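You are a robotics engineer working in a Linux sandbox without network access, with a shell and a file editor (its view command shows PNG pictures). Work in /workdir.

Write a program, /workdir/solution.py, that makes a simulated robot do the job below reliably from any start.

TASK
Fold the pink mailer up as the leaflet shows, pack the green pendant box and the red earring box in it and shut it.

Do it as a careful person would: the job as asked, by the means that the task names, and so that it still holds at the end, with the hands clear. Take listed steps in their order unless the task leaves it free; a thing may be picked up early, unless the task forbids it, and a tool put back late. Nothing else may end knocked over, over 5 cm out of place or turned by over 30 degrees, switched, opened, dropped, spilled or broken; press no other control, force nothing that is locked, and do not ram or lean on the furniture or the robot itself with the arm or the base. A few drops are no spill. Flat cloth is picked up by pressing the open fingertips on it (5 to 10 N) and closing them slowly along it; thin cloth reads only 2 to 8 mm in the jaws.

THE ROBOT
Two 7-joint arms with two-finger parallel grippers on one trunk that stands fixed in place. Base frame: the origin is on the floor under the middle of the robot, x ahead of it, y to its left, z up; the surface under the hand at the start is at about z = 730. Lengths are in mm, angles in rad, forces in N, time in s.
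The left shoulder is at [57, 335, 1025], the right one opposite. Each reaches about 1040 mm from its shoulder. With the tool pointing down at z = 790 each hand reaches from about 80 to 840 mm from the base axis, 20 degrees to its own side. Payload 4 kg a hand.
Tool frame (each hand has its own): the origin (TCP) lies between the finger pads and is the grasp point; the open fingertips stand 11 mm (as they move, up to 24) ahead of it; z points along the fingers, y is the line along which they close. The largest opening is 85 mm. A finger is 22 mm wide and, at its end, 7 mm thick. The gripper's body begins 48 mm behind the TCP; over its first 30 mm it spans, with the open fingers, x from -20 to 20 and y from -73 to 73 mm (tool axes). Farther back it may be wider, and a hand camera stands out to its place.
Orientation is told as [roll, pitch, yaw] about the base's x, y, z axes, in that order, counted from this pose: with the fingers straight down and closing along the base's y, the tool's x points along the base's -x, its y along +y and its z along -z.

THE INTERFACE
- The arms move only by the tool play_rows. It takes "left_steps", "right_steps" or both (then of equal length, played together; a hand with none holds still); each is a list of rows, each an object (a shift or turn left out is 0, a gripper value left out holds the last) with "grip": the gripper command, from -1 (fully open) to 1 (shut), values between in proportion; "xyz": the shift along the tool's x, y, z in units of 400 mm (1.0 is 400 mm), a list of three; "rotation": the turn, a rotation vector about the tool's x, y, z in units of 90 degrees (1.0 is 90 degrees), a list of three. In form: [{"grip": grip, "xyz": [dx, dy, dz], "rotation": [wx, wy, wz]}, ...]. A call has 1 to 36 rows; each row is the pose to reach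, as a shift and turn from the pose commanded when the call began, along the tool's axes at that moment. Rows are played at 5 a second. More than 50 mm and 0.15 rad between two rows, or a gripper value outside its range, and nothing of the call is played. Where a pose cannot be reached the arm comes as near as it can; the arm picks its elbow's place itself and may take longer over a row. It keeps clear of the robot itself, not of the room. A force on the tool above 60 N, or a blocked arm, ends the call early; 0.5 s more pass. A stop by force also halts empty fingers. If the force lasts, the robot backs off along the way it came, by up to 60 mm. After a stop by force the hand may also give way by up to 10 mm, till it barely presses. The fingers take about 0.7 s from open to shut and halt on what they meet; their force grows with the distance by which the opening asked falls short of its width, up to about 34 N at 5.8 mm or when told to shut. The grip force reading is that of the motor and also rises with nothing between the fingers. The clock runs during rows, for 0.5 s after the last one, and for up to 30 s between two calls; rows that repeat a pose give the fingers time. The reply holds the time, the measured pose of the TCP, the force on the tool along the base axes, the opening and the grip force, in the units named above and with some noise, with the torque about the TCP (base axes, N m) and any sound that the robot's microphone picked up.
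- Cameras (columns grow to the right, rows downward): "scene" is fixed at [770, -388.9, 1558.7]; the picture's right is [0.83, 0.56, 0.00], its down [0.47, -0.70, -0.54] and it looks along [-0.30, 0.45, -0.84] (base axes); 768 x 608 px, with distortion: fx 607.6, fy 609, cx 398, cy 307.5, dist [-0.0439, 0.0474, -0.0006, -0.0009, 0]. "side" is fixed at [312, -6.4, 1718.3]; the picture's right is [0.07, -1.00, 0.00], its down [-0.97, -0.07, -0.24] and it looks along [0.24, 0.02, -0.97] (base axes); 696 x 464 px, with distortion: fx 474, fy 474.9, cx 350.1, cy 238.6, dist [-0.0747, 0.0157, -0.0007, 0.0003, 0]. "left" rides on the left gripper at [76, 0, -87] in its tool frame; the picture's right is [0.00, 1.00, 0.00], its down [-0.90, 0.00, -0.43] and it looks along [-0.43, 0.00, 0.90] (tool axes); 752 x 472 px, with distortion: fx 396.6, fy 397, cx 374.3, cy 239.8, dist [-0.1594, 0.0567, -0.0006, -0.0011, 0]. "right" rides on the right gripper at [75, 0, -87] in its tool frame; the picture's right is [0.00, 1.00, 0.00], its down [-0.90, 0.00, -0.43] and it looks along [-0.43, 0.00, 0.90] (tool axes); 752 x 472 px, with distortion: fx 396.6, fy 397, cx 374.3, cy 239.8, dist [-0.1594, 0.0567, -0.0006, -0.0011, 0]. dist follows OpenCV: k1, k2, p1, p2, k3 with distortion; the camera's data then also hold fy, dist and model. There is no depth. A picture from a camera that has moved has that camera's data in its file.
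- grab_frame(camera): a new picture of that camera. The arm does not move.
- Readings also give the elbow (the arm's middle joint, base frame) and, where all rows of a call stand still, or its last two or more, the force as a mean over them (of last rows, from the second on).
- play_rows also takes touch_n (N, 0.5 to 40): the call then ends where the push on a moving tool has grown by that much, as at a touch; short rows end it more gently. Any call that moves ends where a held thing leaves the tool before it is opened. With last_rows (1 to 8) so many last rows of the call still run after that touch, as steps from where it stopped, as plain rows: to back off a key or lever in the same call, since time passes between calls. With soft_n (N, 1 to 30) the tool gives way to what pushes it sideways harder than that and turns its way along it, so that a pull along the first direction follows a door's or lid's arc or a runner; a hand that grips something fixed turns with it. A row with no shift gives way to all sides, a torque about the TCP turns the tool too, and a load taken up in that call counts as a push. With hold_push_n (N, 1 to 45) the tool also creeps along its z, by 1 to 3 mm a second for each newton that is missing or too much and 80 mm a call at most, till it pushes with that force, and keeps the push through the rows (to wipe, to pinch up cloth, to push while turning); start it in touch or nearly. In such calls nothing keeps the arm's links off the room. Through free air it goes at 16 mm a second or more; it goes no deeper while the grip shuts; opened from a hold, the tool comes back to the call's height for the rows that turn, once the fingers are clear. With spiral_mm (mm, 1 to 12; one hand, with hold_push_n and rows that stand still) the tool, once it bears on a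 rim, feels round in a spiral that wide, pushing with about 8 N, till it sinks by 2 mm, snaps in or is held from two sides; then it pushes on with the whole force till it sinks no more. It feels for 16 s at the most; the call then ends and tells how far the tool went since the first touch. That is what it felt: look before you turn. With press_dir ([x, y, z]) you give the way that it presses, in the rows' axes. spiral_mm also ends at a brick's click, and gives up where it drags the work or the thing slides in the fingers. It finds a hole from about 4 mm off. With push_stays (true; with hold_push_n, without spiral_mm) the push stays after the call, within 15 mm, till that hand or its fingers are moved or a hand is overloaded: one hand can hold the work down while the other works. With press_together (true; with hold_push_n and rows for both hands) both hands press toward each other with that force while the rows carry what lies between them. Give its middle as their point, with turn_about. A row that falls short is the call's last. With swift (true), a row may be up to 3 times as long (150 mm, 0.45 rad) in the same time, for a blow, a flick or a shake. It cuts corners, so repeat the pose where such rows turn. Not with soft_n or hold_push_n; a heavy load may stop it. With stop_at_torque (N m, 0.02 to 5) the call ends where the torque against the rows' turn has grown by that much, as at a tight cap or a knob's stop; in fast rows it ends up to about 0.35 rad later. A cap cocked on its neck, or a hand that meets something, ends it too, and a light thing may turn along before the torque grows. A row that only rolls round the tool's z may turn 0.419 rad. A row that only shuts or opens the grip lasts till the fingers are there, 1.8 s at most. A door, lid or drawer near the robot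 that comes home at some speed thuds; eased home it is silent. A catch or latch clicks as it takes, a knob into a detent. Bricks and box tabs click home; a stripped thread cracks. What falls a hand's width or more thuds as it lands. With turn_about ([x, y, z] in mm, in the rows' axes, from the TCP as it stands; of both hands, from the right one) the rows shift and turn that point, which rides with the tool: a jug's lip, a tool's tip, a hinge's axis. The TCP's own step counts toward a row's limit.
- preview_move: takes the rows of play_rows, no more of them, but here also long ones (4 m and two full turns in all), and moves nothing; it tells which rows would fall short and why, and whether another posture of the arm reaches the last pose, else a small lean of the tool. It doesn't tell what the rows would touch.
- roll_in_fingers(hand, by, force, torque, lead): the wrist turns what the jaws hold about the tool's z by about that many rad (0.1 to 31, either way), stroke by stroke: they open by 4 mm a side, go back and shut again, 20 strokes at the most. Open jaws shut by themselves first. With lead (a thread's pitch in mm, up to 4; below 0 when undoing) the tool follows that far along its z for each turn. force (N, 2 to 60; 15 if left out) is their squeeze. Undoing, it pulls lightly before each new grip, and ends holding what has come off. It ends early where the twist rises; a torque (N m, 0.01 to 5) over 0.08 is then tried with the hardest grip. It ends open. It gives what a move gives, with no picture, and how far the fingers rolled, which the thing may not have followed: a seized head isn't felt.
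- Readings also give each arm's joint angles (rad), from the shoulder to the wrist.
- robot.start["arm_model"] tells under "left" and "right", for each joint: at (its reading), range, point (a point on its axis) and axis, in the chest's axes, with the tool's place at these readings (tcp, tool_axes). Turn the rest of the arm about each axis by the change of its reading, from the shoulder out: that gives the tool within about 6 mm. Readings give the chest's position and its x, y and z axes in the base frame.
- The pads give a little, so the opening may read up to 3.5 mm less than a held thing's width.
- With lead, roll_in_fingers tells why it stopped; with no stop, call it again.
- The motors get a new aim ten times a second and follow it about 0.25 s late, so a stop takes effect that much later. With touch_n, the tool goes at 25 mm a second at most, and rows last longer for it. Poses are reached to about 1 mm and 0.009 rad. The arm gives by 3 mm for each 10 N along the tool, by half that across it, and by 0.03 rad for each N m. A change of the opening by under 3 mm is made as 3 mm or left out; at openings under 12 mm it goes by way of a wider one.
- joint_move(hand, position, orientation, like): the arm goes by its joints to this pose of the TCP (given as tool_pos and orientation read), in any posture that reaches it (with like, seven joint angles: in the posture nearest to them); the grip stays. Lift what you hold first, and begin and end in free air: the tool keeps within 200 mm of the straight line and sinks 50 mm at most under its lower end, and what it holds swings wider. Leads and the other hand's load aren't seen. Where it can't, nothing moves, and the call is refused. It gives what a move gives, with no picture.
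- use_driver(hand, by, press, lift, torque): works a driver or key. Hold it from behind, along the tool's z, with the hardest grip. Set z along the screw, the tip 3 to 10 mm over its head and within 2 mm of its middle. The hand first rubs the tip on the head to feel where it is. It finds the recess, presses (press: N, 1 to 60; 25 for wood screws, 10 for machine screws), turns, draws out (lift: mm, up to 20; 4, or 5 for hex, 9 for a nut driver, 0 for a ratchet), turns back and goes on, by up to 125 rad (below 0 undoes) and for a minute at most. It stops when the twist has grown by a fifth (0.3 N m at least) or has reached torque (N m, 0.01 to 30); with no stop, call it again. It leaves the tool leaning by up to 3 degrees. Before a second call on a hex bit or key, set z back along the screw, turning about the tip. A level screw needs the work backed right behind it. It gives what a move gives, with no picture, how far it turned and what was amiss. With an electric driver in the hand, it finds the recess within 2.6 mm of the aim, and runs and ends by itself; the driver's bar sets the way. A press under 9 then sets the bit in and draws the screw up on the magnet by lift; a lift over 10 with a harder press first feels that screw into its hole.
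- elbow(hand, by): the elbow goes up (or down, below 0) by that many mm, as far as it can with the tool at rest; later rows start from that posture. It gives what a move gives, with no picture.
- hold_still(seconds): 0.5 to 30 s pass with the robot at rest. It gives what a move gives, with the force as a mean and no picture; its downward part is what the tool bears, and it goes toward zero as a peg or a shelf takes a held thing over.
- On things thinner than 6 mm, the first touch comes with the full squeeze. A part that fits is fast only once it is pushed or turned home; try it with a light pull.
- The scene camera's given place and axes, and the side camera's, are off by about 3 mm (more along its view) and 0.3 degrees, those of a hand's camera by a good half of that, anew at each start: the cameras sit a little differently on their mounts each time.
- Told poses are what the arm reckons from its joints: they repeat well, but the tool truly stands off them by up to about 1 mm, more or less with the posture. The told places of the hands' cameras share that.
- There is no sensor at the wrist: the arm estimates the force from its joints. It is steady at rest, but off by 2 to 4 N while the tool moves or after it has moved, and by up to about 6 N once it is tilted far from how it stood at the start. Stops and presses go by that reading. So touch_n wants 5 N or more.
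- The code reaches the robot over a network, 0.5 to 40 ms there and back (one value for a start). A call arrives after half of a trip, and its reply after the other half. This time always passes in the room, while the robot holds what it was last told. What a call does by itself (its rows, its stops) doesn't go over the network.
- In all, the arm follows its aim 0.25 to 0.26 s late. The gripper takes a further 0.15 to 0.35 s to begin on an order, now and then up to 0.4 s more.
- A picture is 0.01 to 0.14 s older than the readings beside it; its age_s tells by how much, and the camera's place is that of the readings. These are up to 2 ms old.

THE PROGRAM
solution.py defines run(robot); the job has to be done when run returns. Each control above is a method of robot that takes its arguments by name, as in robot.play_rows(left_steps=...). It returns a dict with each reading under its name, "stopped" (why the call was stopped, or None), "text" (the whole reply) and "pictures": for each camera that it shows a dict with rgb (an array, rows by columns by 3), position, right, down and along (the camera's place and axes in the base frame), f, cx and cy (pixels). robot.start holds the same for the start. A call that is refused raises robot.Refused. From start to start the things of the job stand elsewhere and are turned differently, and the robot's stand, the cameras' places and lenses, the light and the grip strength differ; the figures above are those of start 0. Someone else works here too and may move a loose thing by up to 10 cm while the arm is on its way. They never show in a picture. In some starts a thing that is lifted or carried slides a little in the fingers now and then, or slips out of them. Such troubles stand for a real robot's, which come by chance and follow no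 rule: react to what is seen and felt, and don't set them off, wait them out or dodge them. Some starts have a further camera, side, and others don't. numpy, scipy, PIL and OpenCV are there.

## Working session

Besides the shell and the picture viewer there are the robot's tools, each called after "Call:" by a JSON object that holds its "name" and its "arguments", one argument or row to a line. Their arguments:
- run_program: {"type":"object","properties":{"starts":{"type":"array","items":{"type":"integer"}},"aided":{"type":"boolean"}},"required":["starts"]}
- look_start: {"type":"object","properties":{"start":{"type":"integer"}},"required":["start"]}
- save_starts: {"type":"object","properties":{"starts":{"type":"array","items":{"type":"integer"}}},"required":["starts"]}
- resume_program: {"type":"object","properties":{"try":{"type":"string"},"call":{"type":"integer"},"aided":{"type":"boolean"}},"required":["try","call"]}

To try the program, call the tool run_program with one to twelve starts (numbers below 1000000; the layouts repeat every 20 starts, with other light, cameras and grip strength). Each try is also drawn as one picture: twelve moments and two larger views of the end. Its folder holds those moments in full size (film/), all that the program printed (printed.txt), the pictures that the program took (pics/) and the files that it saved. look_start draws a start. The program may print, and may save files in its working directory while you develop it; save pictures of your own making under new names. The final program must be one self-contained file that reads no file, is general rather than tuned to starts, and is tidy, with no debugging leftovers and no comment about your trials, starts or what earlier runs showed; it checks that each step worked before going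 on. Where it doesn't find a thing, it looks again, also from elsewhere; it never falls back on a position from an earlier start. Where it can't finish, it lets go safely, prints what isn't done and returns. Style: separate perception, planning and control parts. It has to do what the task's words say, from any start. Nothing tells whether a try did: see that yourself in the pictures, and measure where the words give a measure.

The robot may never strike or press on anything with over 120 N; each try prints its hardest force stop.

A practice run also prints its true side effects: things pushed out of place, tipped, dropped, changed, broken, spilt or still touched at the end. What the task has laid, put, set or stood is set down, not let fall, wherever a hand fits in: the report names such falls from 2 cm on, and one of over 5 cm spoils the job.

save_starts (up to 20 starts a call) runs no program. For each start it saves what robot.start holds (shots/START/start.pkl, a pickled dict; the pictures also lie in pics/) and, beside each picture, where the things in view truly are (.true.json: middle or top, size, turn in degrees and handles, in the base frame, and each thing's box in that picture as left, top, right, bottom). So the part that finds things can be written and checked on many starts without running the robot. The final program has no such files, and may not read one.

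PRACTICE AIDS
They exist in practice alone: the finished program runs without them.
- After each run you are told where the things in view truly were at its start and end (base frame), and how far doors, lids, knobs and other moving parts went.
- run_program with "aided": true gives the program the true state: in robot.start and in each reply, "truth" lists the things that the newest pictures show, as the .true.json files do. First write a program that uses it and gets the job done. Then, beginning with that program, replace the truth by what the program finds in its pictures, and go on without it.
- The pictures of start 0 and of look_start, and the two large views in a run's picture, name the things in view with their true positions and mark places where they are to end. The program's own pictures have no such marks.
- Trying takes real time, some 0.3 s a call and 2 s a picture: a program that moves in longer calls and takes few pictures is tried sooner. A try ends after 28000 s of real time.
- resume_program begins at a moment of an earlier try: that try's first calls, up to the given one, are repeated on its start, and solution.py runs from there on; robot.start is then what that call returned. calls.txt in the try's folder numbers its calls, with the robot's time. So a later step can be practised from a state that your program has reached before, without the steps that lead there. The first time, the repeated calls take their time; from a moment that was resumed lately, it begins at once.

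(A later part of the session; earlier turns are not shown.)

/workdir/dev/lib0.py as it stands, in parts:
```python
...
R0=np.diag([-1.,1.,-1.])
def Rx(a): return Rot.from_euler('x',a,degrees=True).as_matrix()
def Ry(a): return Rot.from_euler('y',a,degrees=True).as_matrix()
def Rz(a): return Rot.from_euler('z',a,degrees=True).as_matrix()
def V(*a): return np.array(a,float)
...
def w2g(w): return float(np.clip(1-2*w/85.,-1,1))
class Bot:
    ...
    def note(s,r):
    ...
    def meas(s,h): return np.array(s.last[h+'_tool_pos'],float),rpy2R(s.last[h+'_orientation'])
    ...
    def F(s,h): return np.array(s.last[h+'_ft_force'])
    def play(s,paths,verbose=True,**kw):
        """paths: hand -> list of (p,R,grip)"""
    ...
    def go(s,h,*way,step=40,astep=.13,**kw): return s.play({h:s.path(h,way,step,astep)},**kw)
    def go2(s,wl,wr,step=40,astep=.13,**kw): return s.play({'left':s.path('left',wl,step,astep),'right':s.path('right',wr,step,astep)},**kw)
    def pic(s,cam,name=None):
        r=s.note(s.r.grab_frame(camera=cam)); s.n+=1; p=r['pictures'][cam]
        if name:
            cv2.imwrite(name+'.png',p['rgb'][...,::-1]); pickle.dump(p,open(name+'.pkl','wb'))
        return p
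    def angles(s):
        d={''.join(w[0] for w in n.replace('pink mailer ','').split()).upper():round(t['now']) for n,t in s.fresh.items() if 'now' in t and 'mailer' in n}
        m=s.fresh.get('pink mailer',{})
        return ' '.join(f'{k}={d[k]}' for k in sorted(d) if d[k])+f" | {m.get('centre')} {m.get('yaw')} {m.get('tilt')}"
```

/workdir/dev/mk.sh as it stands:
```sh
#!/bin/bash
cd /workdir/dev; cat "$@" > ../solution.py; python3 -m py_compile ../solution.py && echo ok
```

Call:
{"name": "run_program", "arguments": {
  "starts": [18],
  "aided": true
}}

```text
start 18: the program ran to its end; ended at 54 s after 59 calls; force stops 0; side effects: order mailer is still touched; picture: runs/005_start18/film.png
truly, at the start (base frame, mm): pink mailer middle [426.0, 125.0, 731.0], turned -84.0 degrees; green pendant box middle [702.0, -121.0, 740.0], turned -113.0 degrees; pink mailer inside top [430.0, 125.0, 733.0], turned -84.0 degrees; red earring box middle [562.0, -76.0, 741.0], turned -82.0 degrees; pink mailer left back ear middle [500.0, 237.0, 731.0], turned to 0.0 degrees (shut 90.0, open 0.0); pink mailer back wall middle [512.0, 134.0, 731.0], turned to -0.0 degrees (shut 90.0, open 0.0); pink mailer left lid wing middle [586.0, 238.0, 731.0], turned to 0.0 degrees (shut 90.0, open 0.0); pink mailer left outer wall middle [414.0, 240.0, 731.0], turned to -0.0 degrees (shut 90.0, open 0.0); pink mailer left wall top middle [410.0, 276.0, 731.0], turned to 0.0 degrees (shut 90.0, open 0.0); pink mailer lid middle [596.0, 143.0, 731.0], turned to -0.0 degrees (shut 90.0, open 0.0); pink mailer left inner wall middle [406.0, 311.0, 731.0], turned to 0.0 degrees (shut 90.0, open 0.0); folded teal t-shirt middle [515.0, -252.0, 760.0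], turned -89.0 degrees; pink mailer left front ear middle [330.0, 219.0, 731.0], turned to -0.0 degrees (shut 90.0, open 0.0); pink mailer right back ear middle [521.0, 31.0, 731.0], turned to 0.0 degrees (shut 90.0, open 0.0); pink mailer tuck flap middle [677.0, 151.0, 731.0], turned to -0.0 degrees (shut 90.0, open 0.0); pink mailer front wall middle [340.0, 116.0, 731.0], turned to 0.0 degrees (shut 90.0, open 0.0)
truly, at the end (base frame, mm): pink mailer middle [428.0, 125.0, 731.0], turned -83.0 degrees; green pendant box middle [702.0, -121.0, 740.0], turned -113.0 degrees; pink mailer inside top [432.0, 125.0, 733.0], turned -83.0 degrees; red earring box middle [562.0, -76.0, 741.0], turned -82.0 degrees; pink mailer left outer wall middle [414.0, 240.0, 732.0], turned to 0.1 degrees (shut 90.0, open 0.0); pink mailer front wall middle [342.0, 115.0, 731.0], turned to 0.0 degrees (shut 90.0, open 0.0); pink mailer left wall top middle [410.0, 276.0, 732.0], turned to -0.0 degrees (shut 90.0, open 0.0); pink mailer right front ear middle [356.0, 12.0, 732.0], turned to 0.0 degrees (shut 90.0, open 0.0); pink mailer left front ear middle [331.0, 218.0, 732.0], turned to 0.0 degrees (shut 90.0, open 0.0); pink mailer left back ear middle [500.0, 238.0, 732.0], turned to 0.0 degrees (shut 90.0, open 0.0); pink mailer back wall middle [514.0, 135.0, 732.0], turned to 0.0 degrees (shut 90.0, open 0.0); pink mailer left inner wall middle [406.0, 311.0, 732.0], turned to -0.0 degrees (shut 90.0, open 0.0); pink mailer right outer wall middle [442.0, 10.0, 732.0], turned to -0.0 degrees (shut 90.0, open 0.0); pink mailer left lid wing middle [587.0, 241.0, 732.0], turned to 0.0 degrees (shut 90.0, open 0.0); pink mailer lid middle [598.0, 145.0, 732.0], turned to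 -0.0 degrees (shut 90.0, open 0.0); pink mailer right back ear middle [525.0, 32.0, 732.0], turned to -0.0 degrees (shut 90.0, open 0.0)
truly, parts that move: pink mailer left back ear turns from 90 (shut) to 0 (open) degrees: 0 at the start, 0 to 0 on the way, 0 at the end; pink mailer back wall turns from 90 (shut) to 0 (open) degrees: -0 at the start, -0 to -0 on the way, 0 at the end; pink mailer left lid wing turns from 90 (shut) to 0 (open) degrees: 0 at the start, 0 to 0 on the way, 0 at the end; pink mailer left outer wall turns from 90 (shut) to 0 (open) degrees: -0 at the start, -0 to 0.1 on the way, 0.1 at the end; pink mailer left wall top turns from 90 (shut) to 0 (open) degrees: 0 at the start, 0 to 0 on the way, -0 at the end; pink mailer lid turns from 90 (shut) to 0 (open) degrees: -0 at the start, -0 to -0 on the way, -0 at the end; pink mailer left inner wall turns from 90 (shut) to 0 (open) degrees: 0 at the start, 0 to 0 on the way, -0 at the end; pink mailer left front ear turns from 90 (shut) to 0 (open) degrees: -0 at the start, -0 to -0 on the way, 0 at the end
#3 t=6.6 left p=[419.3 182.9 753.2] err=[-0.6 -0.3 -1.5] aerr=0.2 F=[ 0.4  1.  35.3] w=62.8  
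x side F [-8.6 -2.5  4.2]
   1.5 0.0 731.0 [-7.  -1.1  1.6] [  40.3 -118.1    0.4]
   3 0.9 732.0 [-6.6 -1.7  0.6] [  40.8 -117.7    1.3]
   5 2.7 733.0 [-6.7 -1.9  0.3] [  41.  -117.6    3.4]
   8 5.8 735.0 [-6.9 -2.2 -0.4] [  41.2 -116.8    7. ]
   12 8.4 736.0 [-6.1 -3.1 -0.6] [  41.2 -116.     9.8]
pad back F [-6.  -0.9  9.9]
   1.5 0.0 731.0 [-2.2  1.6  4.6] [  39.7 -112.7    2.7]
   3 0.0 731.0 [-0.6  1.6  1.8] [  40.5 -111.7    2.9]
   5 0.0 731.0 [-0.5 -0.1  1.7] [  39.5 -111.6    5.5]
   8 0.0 731.0 [-1.4 -0.3  0.4] [  40.3 -111.4    8.4]
   12 0.0 731.0 [-1.4  0.5  1. ] [  40.  -111.1   12.8]
pad back tilt F [-0.8  0.4 -0.9]
   1.5 0.0 731.0 [-1.2  0.1 -0.5] [  40.2 -111.8    3.7]
   3 0.0 731.0 [-1.2 -0.2 -0.2] [  39.9 -112.     5.2]
   5 0.0 731.0 [-1.3 -0.8 -1.1] [  39.9 -111.9    7. ]
   8 0.0 731.0 [-0.5 -1.  -1.2] [  39.8 -111.6   10.2]
   12 0.0 731.0 [-0.3 -0.7 -1.1] [  39.2 -110.9   14.1]
x side tilt F [-7.1 -1.4  1.8]
   1.5 0.2 732.0 [-6.9 -1.   0. ] [  39.9 -116.7    2.1]
   3 1.1 732.0 [-6.8 -0.4 -0.3] [  40.1 -116.2    3.4]
   5 3.4 733.0 [-7.  -1.1 -0.2] [  40.  -116.     5.8]
   8 5.8 735.0 [-6.5 -0.8 -1.1] [  39.9 -115.8    8.7]
   12 9.2 737.0 [-7.6  0.  -2.3] [  40.3 -115.    12.4]
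```

```bash
cd /workdir/dev; tail -4 ../runs/005_start18/calls.txt; cat > e3.py <<'E'
def run(robot):
    b=Bot(robot); b.pic('side')
    m=b.truth['pink mailer']; c=V(*m['centre']); c[2]=730; M=Rz(m['yaw'])
    W=lambda x,y,z: c+M@V(x,y,z)
    B=M@Rz(90)
    def tip(P,R,off=(0,0,24),g=1): return (P-R@V(*off),R,g)
    R=b.meas('right')[1]; off=(-11,0,24)
    def edge(a,r): return tip(W(40,-54-r*np.cos(np.radians(a)),1+r*np.sin(np.radians(a))),R,off)
    def show(n): b.pic('right'); t=b.truth['pink mailer front wall']; print(n,t['now'],b.F('right'),b.angles())
    b.go('right',edge(15,58),edge(20,58),edge(25,57),edge(30,56),step=3,verbose=False); show('30')
    b.go('right',tip(W(40,-125,25),R,off),step=5,verbose=False); show('released')
    b.go('right',tip(W(40,-125,1),R,off),step=8,verbose=False)
    b.go('right',edge(0,58),step=3,verbose=False)
    b.go('right',*[edge(a,58) for a in (3,6,10,15,20,25)],edge(30,56),edge(38,50),step=2,verbose=False); show('38')
    b.go('right',tip(W(40,-74,25),R,off),step=4,verbose=False); show('a')
    b.go('right',tip(W(40,-125,25),R,off),step=8,verbose=False); show('released')
    b.go('right',tip(W(40,-125,8),R,off),tip(W(40,-90,8),R,off),tip(W(40,-80,25),R,off),tip(W(40,-57,35),R,off),step=6,verbose=False); show('b')
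    b.pic('scene','s1')
    b.go('right',tip(W(40,-125,25),R,off),step=8,verbose=False); show('released')
    robot.hold_still(seconds=10); show('10 s later')
E
./mk.sh lib0.py e3.py
```

```text
56 51.9 s grab_frame
57 53.4 s play_rows
58 53.4 s grab_frame
59 54.1 s play_rows
ok
```

Call:
{"name": "resume_program", "arguments": {
  "try": "005_start18",
  "call": 57,
  "aided": true
}}

```text
start 18: the program ran to its end; ended at 86 s after 20 calls; force stops 0; side effects: order mailer is still touched; picture: runs/006_start18/film.png
truly, at the start (base frame, mm): pink mailer middle [426.0, 125.0, 731.0], turned -84.0 degrees; green pendant box middle [702.0, -121.0, 740.0], turned -113.0 degrees; pink mailer inside top [430.0, 125.0, 733.0], turned -84.0 degrees; red earring box middle [562.0, -76.0, 741.0], turned -82.0 degrees; pink mailer left back ear middle [500.0, 237.0, 731.0], turned to 0.0 degrees (shut 90.0, open 0.0); pink mailer back wall middle [512.0, 134.0, 731.0], turned to -0.0 degrees (shut 90.0, open 0.0); pink mailer left lid wing middle [586.0, 238.0, 731.0], turned to 0.0 degrees (shut 90.0, open 0.0); pink mailer left outer wall middle [414.0, 240.0, 731.0], turned to -0.0 degrees (shut 90.0, open 0.0); pink mailer left wall top middle [410.0, 276.0, 731.0], turned to 0.0 degrees (shut 90.0, open 0.0); pink mailer lid middle [596.0, 143.0, 731.0], turned to -0.0 degrees (shut 90.0, open 0.0); pink mailer left inner wall middle [406.0, 311.0, 731.0], turned to 0.0 degrees (shut 90.0, open 0.0); folded teal t-shirt middle [515.0, -252.0, 760.0], turned -89.0 degrees; pink mailer left front ear middle [330.0, 219.0, 731.0], turned to -0.0 degrees (shut 90.0, open 0.0); pink mailer right back ear middle [521.0, 31.0, 731.0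], turned to 0.0 degrees (shut 90.0, open 0.0); pink mailer tuck flap middle [677.0, 151.0, 731.0], turned to -0.0 degrees (shut 90.0, open 0.0); pink mailer front wall middle [340.0, 116.0, 731.0], turned to 0.0 degrees (shut 90.0, open 0.0)
truly, at the end (base frame, mm): pink mailer middle [429.0, 125.0, 731.0], turned -83.0 degrees; green pendant box middle [702.0, -121.0, 740.0], turned -113.0 degrees; pink mailer inside top [433.0, 126.0, 733.0], turned -83.0 degrees; red earring box middle [562.0, -76.0, 741.0], turned -82.0 degrees; pink mailer left outer wall middle [414.0, 240.0, 732.0], turned to 0.1 degrees (shut 90.0, open 0.0); pink mailer front wall middle [343.0, 115.0, 732.0], turned to 0.0 degrees (shut 90.0, open 0.0); pink mailer right front ear middle [357.0, 12.0, 732.0], turned to 0.1 degrees (shut 90.0, open 0.0); pink mailer left wall top middle [410.0, 276.0, 732.0], turned to -0.0 degrees (shut 90.0, open 0.0); pink mailer left front ear middle [331.0, 218.0, 732.0], turned to 0.0 degrees (shut 90.0, open 0.0); pink mailer left back ear middle [500.0, 238.0, 732.0], turned to 0.0 degrees (shut 90.0, open 0.0); pink mailer back wall middle [515.0, 136.0, 731.0], turned to 0.0 degrees (shut 90.0, open 0.0); pink mailer left inner wall middle [406.0, 311.0, 732.0], turned to -0.0 degrees (shut 90.0, open 0.0); pink mailer right outer wall middle [443.0, 10.0, 732.0], turned to 0.2 degrees (shut 90.0, open 0.0); pink mailer left lid wing middle [587.0, 241.0, 731.0], turned to 0.0 degrees (shut 90.0, open 0.0); pink mailer right wall top middle [447.0, -26.0, 732.0], turned to -0.0 degrees (shut 90.0, open 0.0); pink mailer lid middle [599.0, 146.0, 732.0], turned to -0.0 degrees (shut 90.0, open 0.0)
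truly, parts that move: pink mailer left back ear turns from 90 (shut) to 0 (open) degrees: 0 at the start, 0 to 0 on the way, 0 at the end; pink mailer back wall turns from 90 (shut) to 0 (open) degrees: -0 at the start, -0 to -0 on the way, 0 at the end; pink mailer left lid wing turns from 90 (shut) to 0 (open) degrees: 0 at the start, 0 to 0 on the way, 0 at the end; pink mailer left outer wall turns from 90 (shut) to 0 (open) degrees: -0 at the start, -0 to 0.1 on the way, 0.1 at the end; pink mailer left wall top turns from 90 (shut) to 0 (open) degrees: 0 at the start, 0 to 0 on the way, -0 at the end; pink mailer lid turns from 90 (shut) to 0 (open) degrees: -0 at the start, -0 to -0 on the way, -0 at the end; pink mailer left inner wall turns from 90 (shut) to 0 (open) degrees: 0 at the start, 0 to 0 on the way, -0 at the end; pink mailer left front ear turns from 90 (shut) to 0 (open) degrees: -0 at the start, -0 to -0 on the way, 0 at the end
30 0.2 [-0.1 -0.2 -1.1]  | [429.0, 125.0, 731.0] -83.0 0
released 0.2 [-1.   0.2  1.4]  | [429.0, 125.0, 731.0] -83.0 0
38 0.0 [ 0.1 -0.5 -0.8]  | [429.0, 125.0, 731.0] -83.0 0
a 0.0 [-0.7  2.1  0.5]  | [429.0, 125.0, 731.0] -83.0 0
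released 0.0 [-0.2  0.5  0.5]  | [429.0, 125.0, 731.0] -83.0 0
b 0.0 [ 1.5  0.  -0.7]  | [429.0, 125.0, 731.0] -83.0 0
released 0.0 [ 1.1 -1.3 -0.9]  | [429.0, 125.0, 731.0] -83.0 0
10 s later 0.0 [ 1.1 -1.3 -0.9]  | [429.0, 125.0, 731.0] -83.0 0
```

```bash
cd /workdir/dev; cat > e3.py <<'E'
def run(robot):
    t0=time.time()
    b=Bot(robot)
    m=b.truth['pink mailer']; c=V(*m['centre']); c[2]=730; M=Rz(m['yaw'])
    W=lambda x,y,z: c+M@V(x,y,z)
    B=M@Rz(90)
    def tip(P,R,off=(0,0,24),g=1): return (P-R@V(*off),R,g)
    RL=B@Rx(-30)@Rz(90)@R0; R=B@Ry(-35)@R0; off=(-11,0,24)
    b.go2([tip(W(-60,0,40),RL,(0,0,17),w2g(60))],[tip(W(40,-180,40),R,off)],verbose=False)
    b.go('left',tip(W(-60,0,10),RL,(0,0,17),w2g(60)),verbose=False)
    pd=list(RL.T@V(0,0,-1))
    b.play({'left':[(*b.cmd['left'],w2g(60))]*6},hold_push_n=12,press_dir=pd)
    b.go('left',(b.cmd['left'][0]+M@V(0,-35,0),),step=5,hold_push_n=12,press_dir=pd)
    b.play({'left':[(*b.cmd['left'],w2g(60))]*6},hold_push_n=30,push_stays=True,press_dir=pd)
    print(b.angles()); b.pic('right'); print(b.angles())
    m=b.truth['pink mailer']; c=V(*m['centre']); c[2]=730; M=Rz(m['yaw']); B=M@Rz(90); R=B@Ry(-35)@R0
    def pt(y,z): return tip(W(40,y,z),R,off)
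    def edge(a,r): return pt(-54-r*np.cos(np.radians(a)),r*np.sin(np.radians(a)))
    def show(n):
        t=b.truth['pink mailer front wall']; print(n,t['now'],np.round(M.T@b.F('right'),1),b.angles())
    def arc(a0,a1,r=54):
        b.go('right',*[edge(a,r) for a in np.linspace(a0,a1,5)],(None,),(None,),step=8,verbose=False)
    b.go('right',pt(-135,-12),pt(-125,-12),step=15,verbose=False)
    arc(-15,-15); show('under')
    for a0,a1 in((-15,0),(0,10),(10,20),(20,30)):
        arc(a0,a1); show(a1)
    arc(30,-15); show('released')
    arc(-15,45); show(45); arc(45,55); show(55)
    arc(55,-15); show('released')
    R=B@Ry(-10)@R0
    b.go('right',edge(-5,50),verbose=False); show('x')
    arc(-5,60,48); show(60);arc(60,85,48); show(85)
    arc(85,0,48); show('released')
    robot.hold_still(seconds=10); b.pic('right'); show('10 s later')
    arc(0,85,48); arc(85,110,48); show(110); arc(110,20,48); show('released')
    arc(20,85,48); arc(85,125,48); show(125); b.pic('scene','s1'); arc(125,20,48); show('released')
    print('real',time.time()-t0)
E
./mk.sh lib0.py e3.py
```

```text
ok
```

Call:
{"name": "run_program", "arguments": {
  "starts": [18],
  "aided": true
}}

```text
start 18: the program ran to its end; ended at 72 s after 29 calls; force stops 0; side effects: order mailer is still touched; picture: runs/007_start18/film.png
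truly, at the start (base frame, mm): pink mailer middle [426.0, 125.0, 731.0], turned -84.0 degrees; green pendant box middle [702.0, -121.0, 740.0], turned -113.0 degrees; pink mailer inside top [430.0, 125.0, 733.0], turned -84.0 degrees; red earring box middle [562.0, -76.0, 741.0], turned -82.0 degrees; pink mailer left back ear middle [500.0, 237.0, 731.0], turned to 0.0 degrees (shut 90.0, open 0.0); pink mailer back wall middle [512.0, 134.0, 731.0], turned to -0.0 degrees (shut 90.0, open 0.0); pink mailer left lid wing middle [586.0, 238.0, 731.0], turned to 0.0 degrees (shut 90.0, open 0.0); pink mailer left outer wall middle [414.0, 240.0, 731.0], turned to -0.0 degrees (shut 90.0, open 0.0); pink mailer left wall top middle [410.0, 276.0, 731.0], turned to 0.0 degrees (shut 90.0, open 0.0); pink mailer lid middle [596.0, 143.0, 731.0], turned to -0.0 degrees (shut 90.0, open 0.0); pink mailer left inner wall middle [406.0, 311.0, 731.0], turned to 0.0 degrees (shut 90.0, open 0.0); folded teal t-shirt middle [515.0, -252.0, 760.0], turned -89.0 degrees; pink mailer left front ear middle [330.0, 219.0, 731.0], turned to -0.0 degrees (shut 90.0, open 0.0); pink mailer right back ear middle [521.0, 31.0, 731.0], turned to 0.0 degrees (shut 90.0, open 0.0); pink mailer tuck flap middle [677.0, 151.0, 731.0], turned to -0.0 degrees (shut 90.0, open 0.0); pink mailer front wall middle [340.0, 116.0, 731.0], turned to 0.0 degrees (shut 90.0, open 0.0)
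truly, at the end (base frame, mm): pink mailer middle [435.0, 144.0, 731.0], turned -63.0 degrees; green pendant box middle [702.0, -121.0, 740.0], turned -113.0 degrees; pink mailer inside top [439.0, 146.0, 733.0], turned -63.0 degrees; red earring box middle [575.0, -73.0, 741.0], turned -103.0 degrees; pink mailer left outer wall middle [382.0, 247.0, 732.0], turned to 0.7 degrees (shut 90.0, open 0.0); pink mailer left front ear middle [317.0, 200.0, 749.0], turned to -1.3 degrees (shut 90.0, open 0.0); pink mailer front wall middle [363.0, 107.0, 750.0], turned to 34.4 degrees (shut 90.0, open 0.0); pink mailer left wall top middle [366.0, 279.0, 732.0], turned to -0.0 degrees (shut 90.0, open 0.0); pink mailer left back ear middle [463.0, 275.0, 732.0], turned to 1.3 degrees (shut 90.0, open 0.0); pink mailer right front ear middle [412.0, 15.0, 749.0], turned to -0.0 degrees (shut 90.0, open 0.0); pink mailer back wall middle [512.0, 184.0, 732.0], turned to -0.0 degrees (shut 90.0, open 0.0); pink mailer left inner wall middle [350.0, 311.0, 733.0], turned to -0.0 degrees (shut 90.0, open 0.0); pink mailer right outer wall middle [488.0, 41.0, 732.0], turned to 0.0 degrees (shut 90.0, open 0.0); pink mailer left lid wing middle [544.0, 308.0, 732.0], turned to 1.3 degrees (shut 90.0, open 0.0); pink mailer right back ear middle [558.0, 91.0, 732.0], turned to 0.0 degrees (shut 90.0, open 0.0); pink mailer lid middle [588.0, 223.0, 732.0], turned to -0.0 degrees (shut 90.0, open 0.0)
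truly, parts that move: pink mailer left back ear turns from 90 (shut) to 0 (open) degrees: 0 at the start, 0 to 1.9 on the way, 1.3 at the end; pink mailer back wall turns from 90 (shut) to 0 (open) degrees: -0 at the start, -0 to -0 on the way, -0 at the end; pink mailer left lid wing turns from 90 (shut) to 0 (open) degrees: 0 at the start, 0 to 1.6 on the way, 1.3 at the end; pink mailer left outer wall turns from 90 (shut) to 0 (open) degrees: -0 at the start, -0 to 2.7 on the way, 0.7 at the end; pink mailer left wall top turns from 90 (shut) to 0 (open) degrees: 0 at the start, 0 to 0 on the way, -0 at the end; pink mailer lid turns from 90 (shut) to 0 (open) degrees: -0 at the start, -0 to -0 on the way, -0 at the end; pink mailer left inner wall turns from 90 (shut) to 0 (open) degrees: 0 at the start, 0 to 0 on the way, -0 at the end; pink mailer left front ear turns from 90 (shut) to 0 (open) degrees: -0 at the start, -11.7 to -0 on the way, -1.3 at the end
#3 t=6.7 left p=[418.7 193.7 754.3] err=[-0.1  0.6 -0.4] aerr=0.3 F=[ 0.8  0.5 10.7] w=60.8  
#4 t=8.6 left p=[389.3 190.7 753.7] err=[ 5.4  0.7 -0.6] aerr=1.1 F=[ 8.6 -2.3 12.6] w=61.2  
#5 t=10.3 left p=[388.8 190.3 752.7] err=[-0.5 -0.4 -1. ] aerr=0.7 F=[ 5.6 -0.8 30.9] w=63.2  
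 | [413.0, 124.0, 731.0] -83.0 0
 | [413.0, 124.0, 731.0] -83.0 0
under 0.1 [  4.3 -20.3   7.4]  | [413.0, 124.0, 731.0] -83.0 0
0 0.1 [ -0.2 -14.   -8.7]  | [413.0, 124.0, 731.0] -83.0 0
10 12.8 [ 0.7 -5.7  0.8] FW=13 | [415.0, 124.0, 731.0] -82.0 0
20 21.0 [ 1.8 -6.1 -0.7] FW=21 | [415.0, 124.0, 731.0] -82.0 0
30 29.2 [ 0.1 -5.9 -1. ] FW=29 | [415.0, 124.0, 731.0] -82.0 0
released 15.0 [  5.2 -12.8  48.6] FW=15 | [415.0, 124.0, 731.0] -82.0 0
45 45.1 [-0.1 -4.  -2.1] FW=45 | [415.0, 124.0, 731.0] -82.0 0
55 53.4 [-1.  -4.3 -0.5] FW=53 | [415.0, 124.0, 731.0] -82.0 0
released 24.7 [  5.  -11.5  47.7] FW=25 | [415.0, 124.0, 731.0] -82.0 0
x 25.2 [ 2.7 -5.9 14.5] FW=25 | [415.0, 124.0, 731.0] -82.0 0
60 60.4 [ 0.1 -4.7 -4.1] FW=60 LFE=-9 LOW=1 | [415.0, 124.0, 732.0] -82.0 0
85 65.8 [ 2.6 -6.9 -2.2] FW=66 LBE=2 LFE=-6 LLW=2 LOW=3 | [423.0, 130.0, 734.0] -76.0 2
released 32.6 [ 1.4 -1.4  7.5] FW=33 LBE=1 LFE=-1 LLW=1 LOW=1 | [423.0, 130.0, 731.0] -75.0 0
10 s later 32.6 [ 1.4 -1.4  7.5] FW=33 LBE=1 LFE=-1 LLW=1 LOW=1 | [422.0, 130.0, 731.0] -76.0 0
110 64.6 [ 3.1 -7.2 -1. ] FW=65 LBE=1 LFE=-12 LLW=1 LOW=1 | [435.0, 144.0, 732.0] -63.0 0
released 34.4 [-0.8  2.1  0.1] FW=34 LBE=1 LFE=-1 LLW=1 LOW=1 | [435.0, 144.0, 731.0] -63.0 0
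125 34.4 [-0.9 -0.4  1.2] FW=34 LBE=1 LFE=-1 LOW=1 | [435.0, 144.0, 731.0] -63.0 0
released 34.4 [ 1.1 -0.2 -1.4] FW=34 LBE=1 LFE=-1 LLW=1 LOW=1 | [435.0, 144.0, 731.0] -63.0 0
real 142.48009991645813
```

View /workdir/runs/007_start18/film.png

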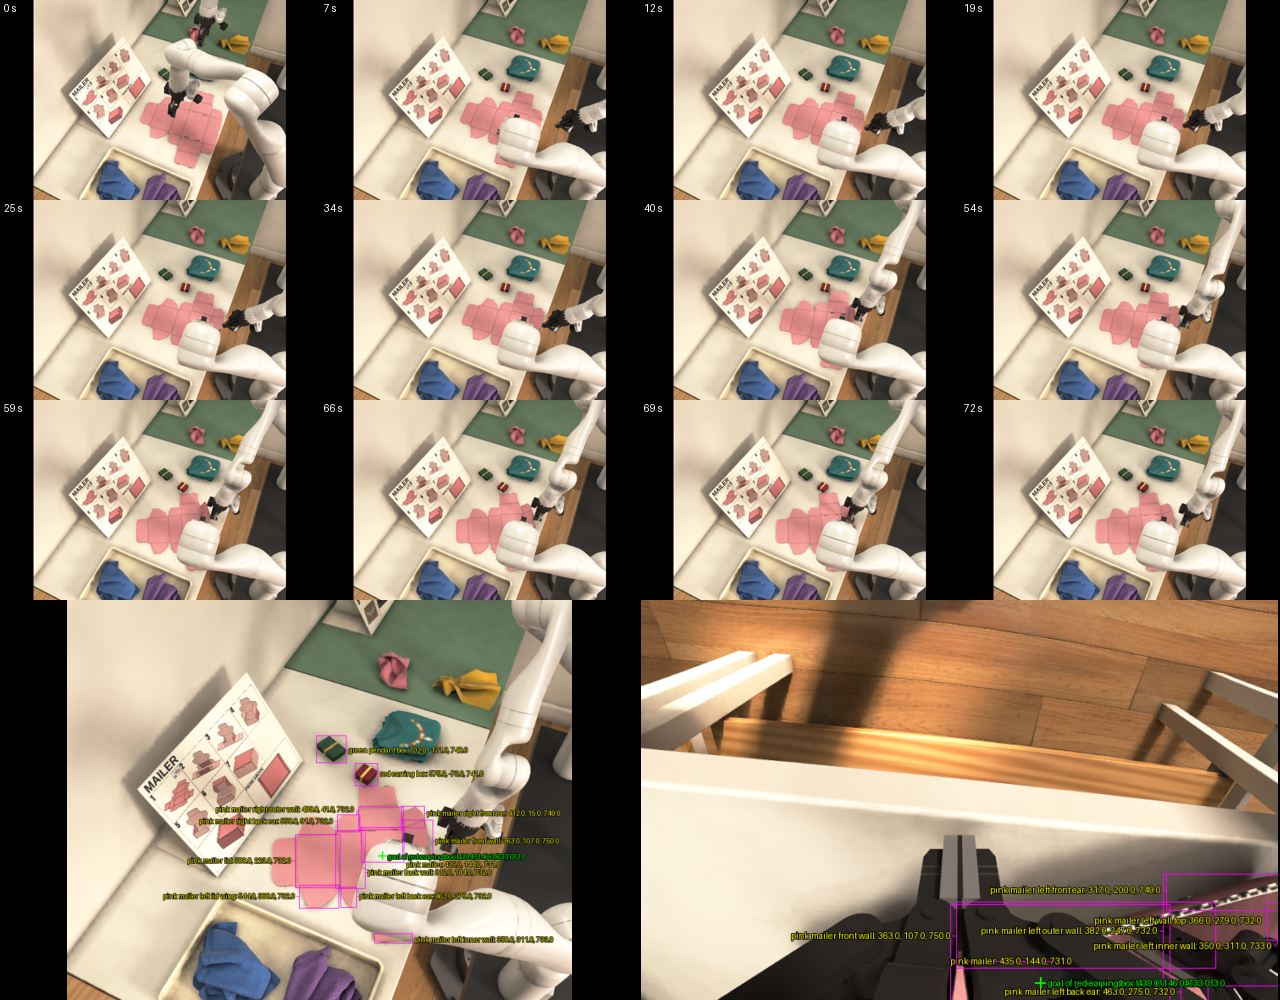

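```bash
cd /workdir/dev; cat > e3.py <<'E'
def run(robot):
    t0=time.time()
    b=Bot(robot)
    m=b.truth['pink mailer']; c=V(*m['centre']); c[2]=730; M=Rz(m['yaw'])
    W=lambda x,y,z: c+M@V(x,y,z)
    B=M@Rz(90)
    def tip(P,R,off=(0,0,24),g=1): return (P-R@V(*off),R,g)
    RL=B@Ry(15)@Rz(180)@R0; R=B@R0; off=(-11,0,24); gl=w2g(70)
    b.go('right',tip(W(25,-135,40),R,off),verbose=False)
    b.go('left',(V(480,200,950),Rz(90)@R0,gl),tip(W(0,40,40),RL,(0,0,15),gl),tip(W(0,40,10),RL,(0,0,15),gl))
    pd=list(RL.T@V(0,0,-1))
    b.play({'left':[(*b.cmd['left'],gl)]*8},hold_push_n=35,push_stays=True,press_dir=pd)
    b.pic('side')
    def pt(y,z): return tip(W(25,y,z),R,off)
    def edge(a,r): return pt(-54-r*np.cos(np.radians(a)),r*np.sin(np.radians(a))+.2)
    def show(n):
        t=b.truth['pink mailer front wall']; print(n,t['now'],np.round(M.T@b.F('right'),1),np.round(M.T@(b.meas('right')[0]+R@V(*off)-c),1),b.angles())
    b.go('right',pt(-123,0.2),step=10,verbose=False); show('down')
    b.go('right',edge(0,56.5),step=2,verbose=False); show('press')
    for a in (10,20,30,40):
        b.go('right',*[edge(x,56.5) for x in (a-7,a-3,a)],step=2,verbose=False); show(a)
    b.go('right',pt(-135,45),step=10,verbose=False); show('released')
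    R=B@Ry(-35)@R0
    b.go('right',pt(-135,14),step=10,verbose=False)
    def face(a,r=50):
        u=V(0,-np.cos(np.radians(a)),np.sin(np.radians(a))); n=V(0,-np.sin(np.radians(a)),-np.cos(np.radians(a)))
        Rm=M.T@R; P=V(25,-54,1.3)+r*u+1.3*n
        gap=max(0,-(Rm@V(22,0,0))@n)
        if (Rm@V(0,0,-1))@n<0: gap=max(gap,(64-r)*np.tan(np.arcsin(-(Rm@V(0,0,-1))@n)))
        P=P+gap*n; P[2]=max(P[2],14)
        return tip(W(*P),R,off)
    def arc(a0,a1): b.go('right',*[face(a) for a in np.linspace(a0,a1,int(abs(a1-a0)/12)+2)],(None,),(None,),step=12,verbose=False)
    arc(30,60); show(60); arc(60,90); show(90); arc(90,35); show('released')
    arc(35,90); show(90); b.note(robot.hold_still(seconds=15)); show('held'); arc(90,35); show('released')
    arc(35,90); show(90); arc(90,120); show(120); arc(120,45); show('released')
    arc(45,150); show(150); b.pic('scene','s1'); b.pic('side'); arc(150,60); show('released')
    b.note(robot.hold_still(seconds=10)); show('later')
    print('real',time.time()-t0)
E
./mk.sh lib0.py e3.py; MUJOCO_GL=osmesa python3 -c "
import mujoco;print(mujoco.__version__)
m=mujoco.MjModel.from_xml_string('<mujoco><worldbody><geom size=\"1\"/></worldbody></mujoco>');r=mujoco.Renderer(m);print('osmesa ok')" 2>&1 | tail -2;  MUJOCO_GL=egl python3 -c "
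import mujoco
m=mujoco.MjModel.from_xml_string('<mujoco><worldbody><geom size=\"1\"/></worldbody></mujoco>');r=mujoco.Renderer(m);print('egl ok')" 2>&1 | tail -1
```

```text
ok
                                        ^^^^^^^^^^^^^^^^
AttributeError: 'NoneType' object has no attribute 'glGetError'
AttributeError: 'NoneType' object has no attribute 'eglQueryString'
```

Call:
{"name": "run_program", "arguments": {
  "starts": [18],
  "aided": true
}}

```text
start 18: the program ran to its end; ended at 74 s after 26 calls; force stops 0; side effects: order mailer is still touched; picture: runs/008_start18/film.png
truly, at the start (base frame, mm): pink mailer middle [426.0, 125.0, 731.0], turned -84.0 degrees; green pendant box middle [702.0, -121.0, 740.0], turned -113.0 degrees; pink mailer inside top [430.0, 125.0, 733.0], turned -84.0 degrees; red earring box middle [562.0, -76.0, 741.0], turned -82.0 degrees; pink mailer left back ear middle [500.0, 237.0, 731.0], turned to 0.0 degrees (shut 90.0, open 0.0); pink mailer back wall middle [512.0, 134.0, 731.0], turned to -0.0 degrees (shut 90.0, open 0.0); pink mailer left lid wing middle [586.0, 238.0, 731.0], turned to 0.0 degrees (shut 90.0, open 0.0); pink mailer left outer wall middle [414.0, 240.0, 731.0], turned to -0.0 degrees (shut 90.0, open 0.0); pink mailer left wall top middle [410.0, 276.0, 731.0], turned to 0.0 degrees (shut 90.0, open 0.0); pink mailer lid middle [596.0, 143.0, 731.0], turned to -0.0 degrees (shut 90.0, open 0.0); pink mailer left inner wall middle [406.0, 311.0, 731.0], turned to 0.0 degrees (shut 90.0, open 0.0); folded teal t-shirt middle [515.0, -252.0, 760.0], turned -89.0 degrees; pink mailer left front ear middle [330.0, 219.0, 731.0], turned to -0.0 degrees (shut 90.0,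 open 0.0); pink mailer right back ear middle [521.0, 31.0, 731.0], turned to 0.0 degrees (shut 90.0, open 0.0); pink mailer tuck flap middle [677.0, 151.0, 731.0], turned to -0.0 degrees (shut 90.0, open 0.0); pink mailer front wall middle [340.0, 116.0, 731.0], turned to 0.0 degrees (shut 90.0, open 0.0)
truly, at the end (base frame, mm): pink mailer middle [431.0, 124.0, 732.0], turned -84.0 degrees; green pendant box middle [702.0, -121.0, 740.0], turned -113.0 degrees; pink mailer inside top [435.0, 125.0, 733.0], turned -84.0 degrees; red earring box middle [562.0, -76.0, 741.0], turned -82.0 degrees; pink mailer back wall middle [517.0, 134.0, 732.0], turned to 0.3 degrees (shut 90.0, open 0.0); pink mailer front wall middle [346.0, 115.0, 736.0], turned to 8.6 degrees (shut 90.0, open 0.0); pink mailer right front ear middle [358.0, 12.0, 736.0], turned to 0.1 degrees (shut 90.0, open 0.0); pink mailer right back ear middle [527.0, 31.0, 732.0], turned to 0.1 degrees (shut 90.0, open 0.0); pink mailer left back ear middle [504.0, 237.0, 732.0], turned to 0.1 degrees (shut 90.0, open 0.0); pink mailer right outer wall middle [444.0, 9.0, 732.0], turned to 0.7 degrees (shut 90.0, open 0.0); pink mailer left outer wall middle [418.0, 240.0, 732.0], turned to 0.8 degrees (shut 90.0, open 0.0); pink mailer lid middle [601.0, 143.0, 732.0], turned to -0.1 degrees (shut 90.0, open 0.0); pink mailer left front ear middle [335.0, 218.0, 736.0], turned to 0.0 degrees (shut 90.0, open 0.0); pink mailer right wall top middle [448.0, -26.0, 732.0], turned to -0.0 degrees (shut 90.0, open 0.0); pink mailer left wall top middle [414.0, 275.0, 732.0], turned to -0.1 degrees (shut 90.0, open 0.0); pink mailer right lid wing middle [612.0, 48.0, 732.0], turned to -0.0 degrees (shut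 90.0, open 0.0)
truly, parts that move: pink mailer left back ear turns from 90 (shut) to 0 (open) degrees: 0 at the start, 0 to 0.1 on the way, 0.1 at the end; pink mailer back wall turns from 90 (shut) to 0 (open) degrees: -0 at the start, -0 to 5.3 on the way, 0.3 at the end; pink mailer left lid wing turns from 90 (shut) to 0 (open) degrees: 0 at the start, 0 to 0 on the way, 0 at the end; pink mailer left outer wall turns from 90 (shut) to 0 (open) degrees: -0 at the start, -0 to 1.2 on the way, 0.8 at the end; pink mailer left wall top turns from 90 (shut) to 0 (open) degrees: 0 at the start, -0.1 to 0 on the way, -0.1 at the end; pink mailer lid turns from 90 (shut) to 0 (open) degrees: -0 at the start, -0.2 to -0 on the way, -0.1 at the end; pink mailer left inner wall turns from 90 (shut) to 0 (open) degrees: 0 at the start, 0 to 0 on the way, 0 at the end; pink mailer left front ear turns from 90 (shut) to 0 (open) degrees: -0 at the start, -0 to -0 on the way, 0 at the end
#2 t=8.9 left p=[469.7 129.  754.2] err=[ 0.1 -0.6 -0.3] aerr=0.2 F=[ 2.8 -2.6  0.5] w=70.6  
#3 t=11.0 left p=[469.5 127.8 749.3] err=[-0.1 -1.8 -5.2] aerr=0.8 F=[-5.  -1.3 34.5] w=73.7  
down -0.0 [0.3 0.7 1. ] [ 2.50e+01 -1.23e+02 -1.00e-01]  | [426.0, 125.0, 732.0] -84.0 0
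press -0.2 [ 3.3 -8.   1.8] [  25.3 -114.8    0.5] LOW=1 ROW=1 | [429.0, 125.0, 732.0] -84.0 0
10 3.6 [ 1.7 -6.5 -0.3] [  25.1 -114.7    8.5] BW=1 FW=4 LOW=1 ROW=1 | [430.0, 125.0, 733.0] -84.0 1
20 6.0 [ 1.4 -9.1  1.2] [  25.4 -113.3   18.2] BW=4 FW=6 LOW=1 ROW=1 | [430.0, 125.0, 735.0] -84.0 4
30 9.7 [  2.4 -12.6   1.7] [  25.6 -111.3   27.1] BW=5 FW=10 LOW=1 ROW=1 | [430.0, 125.0, 736.0] -84.0 5
40 21.6 [  2.9 -13.    1.5] [  25.7 -107.1   35.5] BW=4 FW=22 LOW=1 ROW=1 | [431.0, 125.0, 735.0] -84.0 4
released 9.1 [0.3 0.4 1.4] [  24.6 -135.1   45.5] FW=9 LOW=1 ROW=1 | [431.0, 125.0, 732.0] -84.0 0
60 8.6 [-1.  -1.3  0.5] [ 25.3 -80.1  44.4] FW=9 LOW=1 ROW=1 | [431.0, 125.0, 732.0] -84.0 0
90 8.6 [-0.9  0.2 -0.1] [ 24.8 -55.6  52. ] FW=9 LOW=1 ROW=1 | [431.0, 125.0, 732.0] -84.0 0
released 8.6 [-0.5 -0.5 -0.3] [ 24.9 -99.2  25. ] FW=9 LOW=1 ROW=1 | [431.0, 125.0, 732.0] -84.0 0
90 8.6 [-0.6 -1.3 -0.3] [ 25.  -55.3  52. ] FW=9 LOW=1 ROW=1 | [431.0, 125.0, 732.0] -84.0 0
held 8.6 [-0.6 -1.4 -0.3] [ 25.1 -55.3  51.9] FW=9 LOW=1 ROW=1 | [431.0, 125.0, 732.0] -84.0 0
released 8.6 [-0.6  0.5  0.6] [ 24.9 -98.8  24.9] FW=9 LOW=1 ROW=1 | [431.0, 125.0, 732.0] -84.0 0
90 8.6 [-1.7 -1.6  0.1] [ 25.4 -55.   52. ] FW=9 LOW=1 ROW=1 | [431.0, 125.0, 732.0] -84.0 0
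120 8.6 [-1.3 -0.6 -0.7] [ 24.9 -30.2  45.5] FW=9 LOW=1 ROW=1 | [431.0, 125.0, 732.0] -84.0 0
released 8.6 [-1.5 -0.9  1. ] [ 25.3 -92.2  34.6] FW=9 LOW=1 ROW=1 | [431.0, 125.0, 732.0] -84.0 0
150 8.6 [-1.2 -1.8 -0.7] [ 25.1 -12.7  29.1] FW=9 LOW=1 ROW=1 | [431.0, 125.0, 732.0] -84.0 0
released 8.6 [-1.6  1.4 -0.7] [ 25.  -80.3  44.3] FW=9 LOW=1 ROW=1 | [431.0, 125.0, 732.0] -84.0 0
later 8.6 [-1.6  1.4 -0.6] [ 25.  -80.2  44.5] FW=9 LOW=1 ROW=1 | [431.0, 124.0, 732.0] -84.0 0
real 124.28661727905273
```

```bash
cd /workdir/dev; sed -i 's/tip(W(0,40,40),RL,(0,0,15),gl),tip(W(0,40,10),RL,(0,0,15),gl)/tip(W(0,10,40),RL,(0,0,15),gl),tip(W(0,10,10),RL,(0,0,15),gl)/; s/for a in (10,20,30,40):/for a in (10,20,30,40,50):/; s/b.go(.right.,pt(-135,45),step=10/b.go("right",pt(-135,52),step=10/; s/b.go(.right.,pt(-135,14),step=10,verbose=False)/b.go("right",pt(-135,13.5),step=10,verbose=False); b.go("right",pt(-108,13.5),step=10,verbose=False)/' e3.py; ./mk.sh lib0.py e3.py
```

```text
ok
```

Call:
{"name": "run_program", "arguments": {
  "starts": [18],
  "aided": true
}}

```text
start 18: the program ran to its end; ended at 77 s after 28 calls; force stops 0; side effects: order mailer is still touched; picture: runs/009_start18/film.png
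truly, at the start (base frame, mm): pink mailer middle [426.0, 125.0, 731.0], turned -84.0 degrees; green pendant box middle [702.0, -121.0, 740.0], turned -113.0 degrees; pink mailer inside top [430.0, 125.0, 733.0], turned -84.0 degrees; red earring box middle [562.0, -76.0, 741.0], turned -82.0 degrees; pink mailer left back ear middle [500.0, 237.0, 731.0], turned to 0.0 degrees (shut 90.0, open 0.0); pink mailer back wall middle [512.0, 134.0, 731.0], turned to -0.0 degrees (shut 90.0, open 0.0); pink mailer left lid wing middle [586.0, 238.0, 731.0], turned to 0.0 degrees (shut 90.0, open 0.0); pink mailer left outer wall middle [414.0, 240.0, 731.0], turned to -0.0 degrees (shut 90.0, open 0.0); pink mailer left wall top middle [410.0, 276.0, 731.0], turned to 0.0 degrees (shut 90.0, open 0.0); pink mailer lid middle [596.0, 143.0, 731.0], turned to -0.0 degrees (shut 90.0, open 0.0); pink mailer left inner wall middle [406.0, 311.0, 731.0], turned to 0.0 degrees (shut 90.0, open 0.0); folded teal t-shirt middle [515.0, -252.0, 760.0], turned -89.0 degrees; pink mailer left front ear middle [330.0, 219.0, 731.0], turned to -0.0 degrees (shut 90.0, open 0.0); pink mailer right back ear middle [521.0, 31.0, 731.0], turned to 0.0 degrees (shut 90.0, open 0.0); pink mailer tuck flap middle [677.0, 151.0, 731.0], turned to -0.0 degrees (shut 90.0, open 0.0); pink mailer front wall middle [340.0, 116.0, 731.0], turned to 0.0 degrees (shut 90.0, open 0.0)
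truly, at the end (base frame, mm): pink mailer middle [431.0, 124.0, 731.0], turned -84.0 degrees; green pendant box middle [702.0, -121.0, 740.0], turned -113.0 degrees; pink mailer inside top [435.0, 125.0, 733.0], turned -84.0 degrees; red earring box middle [562.0, -76.0, 741.0], turned -82.0 degrees; pink mailer front wall middle [367.0, 117.0, 762.0], turned to 72.4 degrees (shut 90.0, open 0.0); pink mailer back wall middle [517.0, 133.0, 732.0], turned to 0.1 degrees (shut 90.0, open 0.0); pink mailer right front ear middle [378.0, 14.0, 761.0], turned to -0.9 degrees (shut 90.0, open 0.0); pink mailer right outer wall middle [443.0, 9.0, 732.0], turned to 0.1 degrees (shut 90.0, open 0.0); pink mailer left outer wall middle [418.0, 240.0, 732.0], turned to 0.1 degrees (shut 90.0, open 0.0); pink mailer right back ear middle [526.0, 30.0, 732.0], turned to 0.1 degrees (shut 90.0, open 0.0); pink mailer left back ear middle [504.0, 236.0, 732.0], turned to 0.0 degrees (shut 90.0, open 0.0); pink mailer left front ear middle [356.0, 221.0, 761.0], turned to -0.9 degrees (shut 90.0, open 0.0); pink mailer right wall top middle [447.0, -27.0, 732.0], turned to -0.1 degrees (shut 90.0, open 0.0); pink mailer left wall top middle [415.0, 275.0, 732.0], turned to -0.0 degrees (shut 90.0, open 0.0); pink mailer lid middle [601.0, 142.0, 732.0], turned to -0.1 degrees (shut 90.0, open 0.0); pink mailer right lid wing middle [612.0, 47.0, 732.0], turned to 0.0 degrees (shut 90.0, open 0.0)
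truly, parts that move: pink mailer left back ear turns from 90 (shut) to 0 (open) degrees: 0 at the start, 0 to 0 on the way, 0 at the end; pink mailer back wall turns from 90 (shut) to 0 (open) degrees: -0 at the start, -0 to 0.1 on the way, 0.1 at the end; pink mailer left lid wing turns from 90 (shut) to 0 (open) degrees: 0 at the start, 0 to 0 on the way, 0 at the end; pink mailer left outer wall turns from 90 (shut) to 0 (open) degrees: -0 at the start, -0 to 0.7 on the way, 0.1 at the end; pink mailer left wall top turns from 90 (shut) to 0 (open) degrees: 0 at the start, 0 to 0 on the way, -0 at the end; pink mailer lid turns from 90 (shut) to 0 (open) degrees: -0 at the start, -0.2 to -0 on the way, -0.1 at the end; pink mailer left inner wall turns from 90 (shut) to 0 (open) degrees: 0 at the start, 0 to 0 on the way, 0 at the end; pink mailer left front ear turns from 90 (shut) to 0 (open) degrees: -0 at the start, -9.5 to -0 on the way, -0.9 at the end
#2 t=8.9 left p=[439.7 126.7 754.4] err=[-0.1  0.2 -0.1] aerr=0.2 F=[ 2.1 -2.3  0.2] w=70.6  
#3 t=11.0 left p=[439.4 125.5 749.6] err=[-0.4 -1.  -4.9] aerr=0.6 F=[-6.4 -0.4 33.8] w=72.9  
down 0.0 [-0.7  0.8  1.5] [  24.7 -123.5    0.5]  | [426.0, 125.0, 731.0] -84.0 0
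press 0.2 [ 1.1 -7.1  2.3] [  25.1 -114.7    0. ] LOW=1 | [430.0, 125.0, 731.0] -84.0 0
10 7.8 [ 1.1 -7.4  0.1] [  24.9 -114.3    8.6] FW=8 LOW=1 | [430.0, 125.0, 731.0] -84.0 0
20 15.5 [ 0.8 -6.6 -0.7] [  25.1 -112.6   17.1] FW=16 LOW=1 | [430.0, 125.0, 731.0] -84.0 0
30 25.3 [ 1.2 -8.9  1.2] [  25.  -108.7   27.6] FW=25 LOW=1 | [430.0, 125.0, 731.0] -84.0 0
40 34.2 [  0.2 -10.1   3. ] [  25.2 -103.9   36.4] FW=34 LOW=1 | [430.0, 125.0, 731.0] -84.0 0
50 45.7 [ 1.5 -8.7  6.1] [ 24.2 -95.8  44.8] FW=46 LOW=1 | [430.0, 125.0, 731.0] -84.0 0
released 18.1 [-0.5  1.2 -0.6] [  24.5 -135.    52.1] FW=18 LOW=1 | [430.0, 125.0, 731.0] -84.0 0
60 54.7 [-0.3 -6.1 -2. ] [ 25.2 -81.4  43.9] FW=55 LOW=1 | [430.0, 125.0, 731.0] -84.0 0
90 83.9 [-1.6 -4.5  3. ] [ 25.2 -56.5  52.4] FW=84 LOW=1 | [430.0, 125.0, 731.0] -84.0 0
released 41.0 [ 0.2  1.  -0.9] [ 24.9 -98.9  25.2] FW=41 LOW=1 | [430.0, 125.0, 731.0] -84.0 0
90 84.2 [ 1.1 -3.8  1.3] [ 24.8 -56.1  52.4] FW=84 LOW=1 | [430.0, 125.0, 731.0] -84.0 0
held 84.2 [ 1.  -3.6  1.3] [ 24.8 -55.8  52.4] FW=84 LOW=1 | [431.0, 124.0, 731.0] -84.0 0
released 48.3 [ 0.7 -0.9  0.2] [ 24.6 -98.8  25. ] FW=48 LOW=1 | [431.0, 124.0, 731.0] -84.0 0
90 84.4 [ 0.4 -1.3  1.7] [ 25.1 -55.7  52. ] FW=84 LOW=1 | [431.0, 124.0, 731.0] -84.0 0
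120 113.8 [ 0.9 -2.1  4. ] [ 24.7 -31.3  46.1] FW=114 LOW=1 | [431.0, 124.0, 731.0] -84.0 0
released 57.6 [-0.8 -0.2 -1.3] [ 25.6 -91.8  34.2] FW=58 LOW=1 | [431.0, 124.0, 731.0] -84.0 0
150 139.7 [-0.6 -2.8  7.6] [ 24.5 -12.9  33.4] FW=140 LFE=-9 RFE=-9 | [431.0, 124.0, 731.0] -84.0 0
released 72.4 [-2.1 -0.4  1. ] [ 25.  -80.2  44.5] FW=72 LFE=-1 RFE=-1 | [431.0, 124.0, 731.0] -84.0 0
later 72.4 [-2.3 -0.4  1.1] [ 24.9 -80.2  44.6] FW=72 LFE=-1 RFE=-1 | [431.0, 124.0, 731.0] -84.0 0
real 136.42176723480225
```

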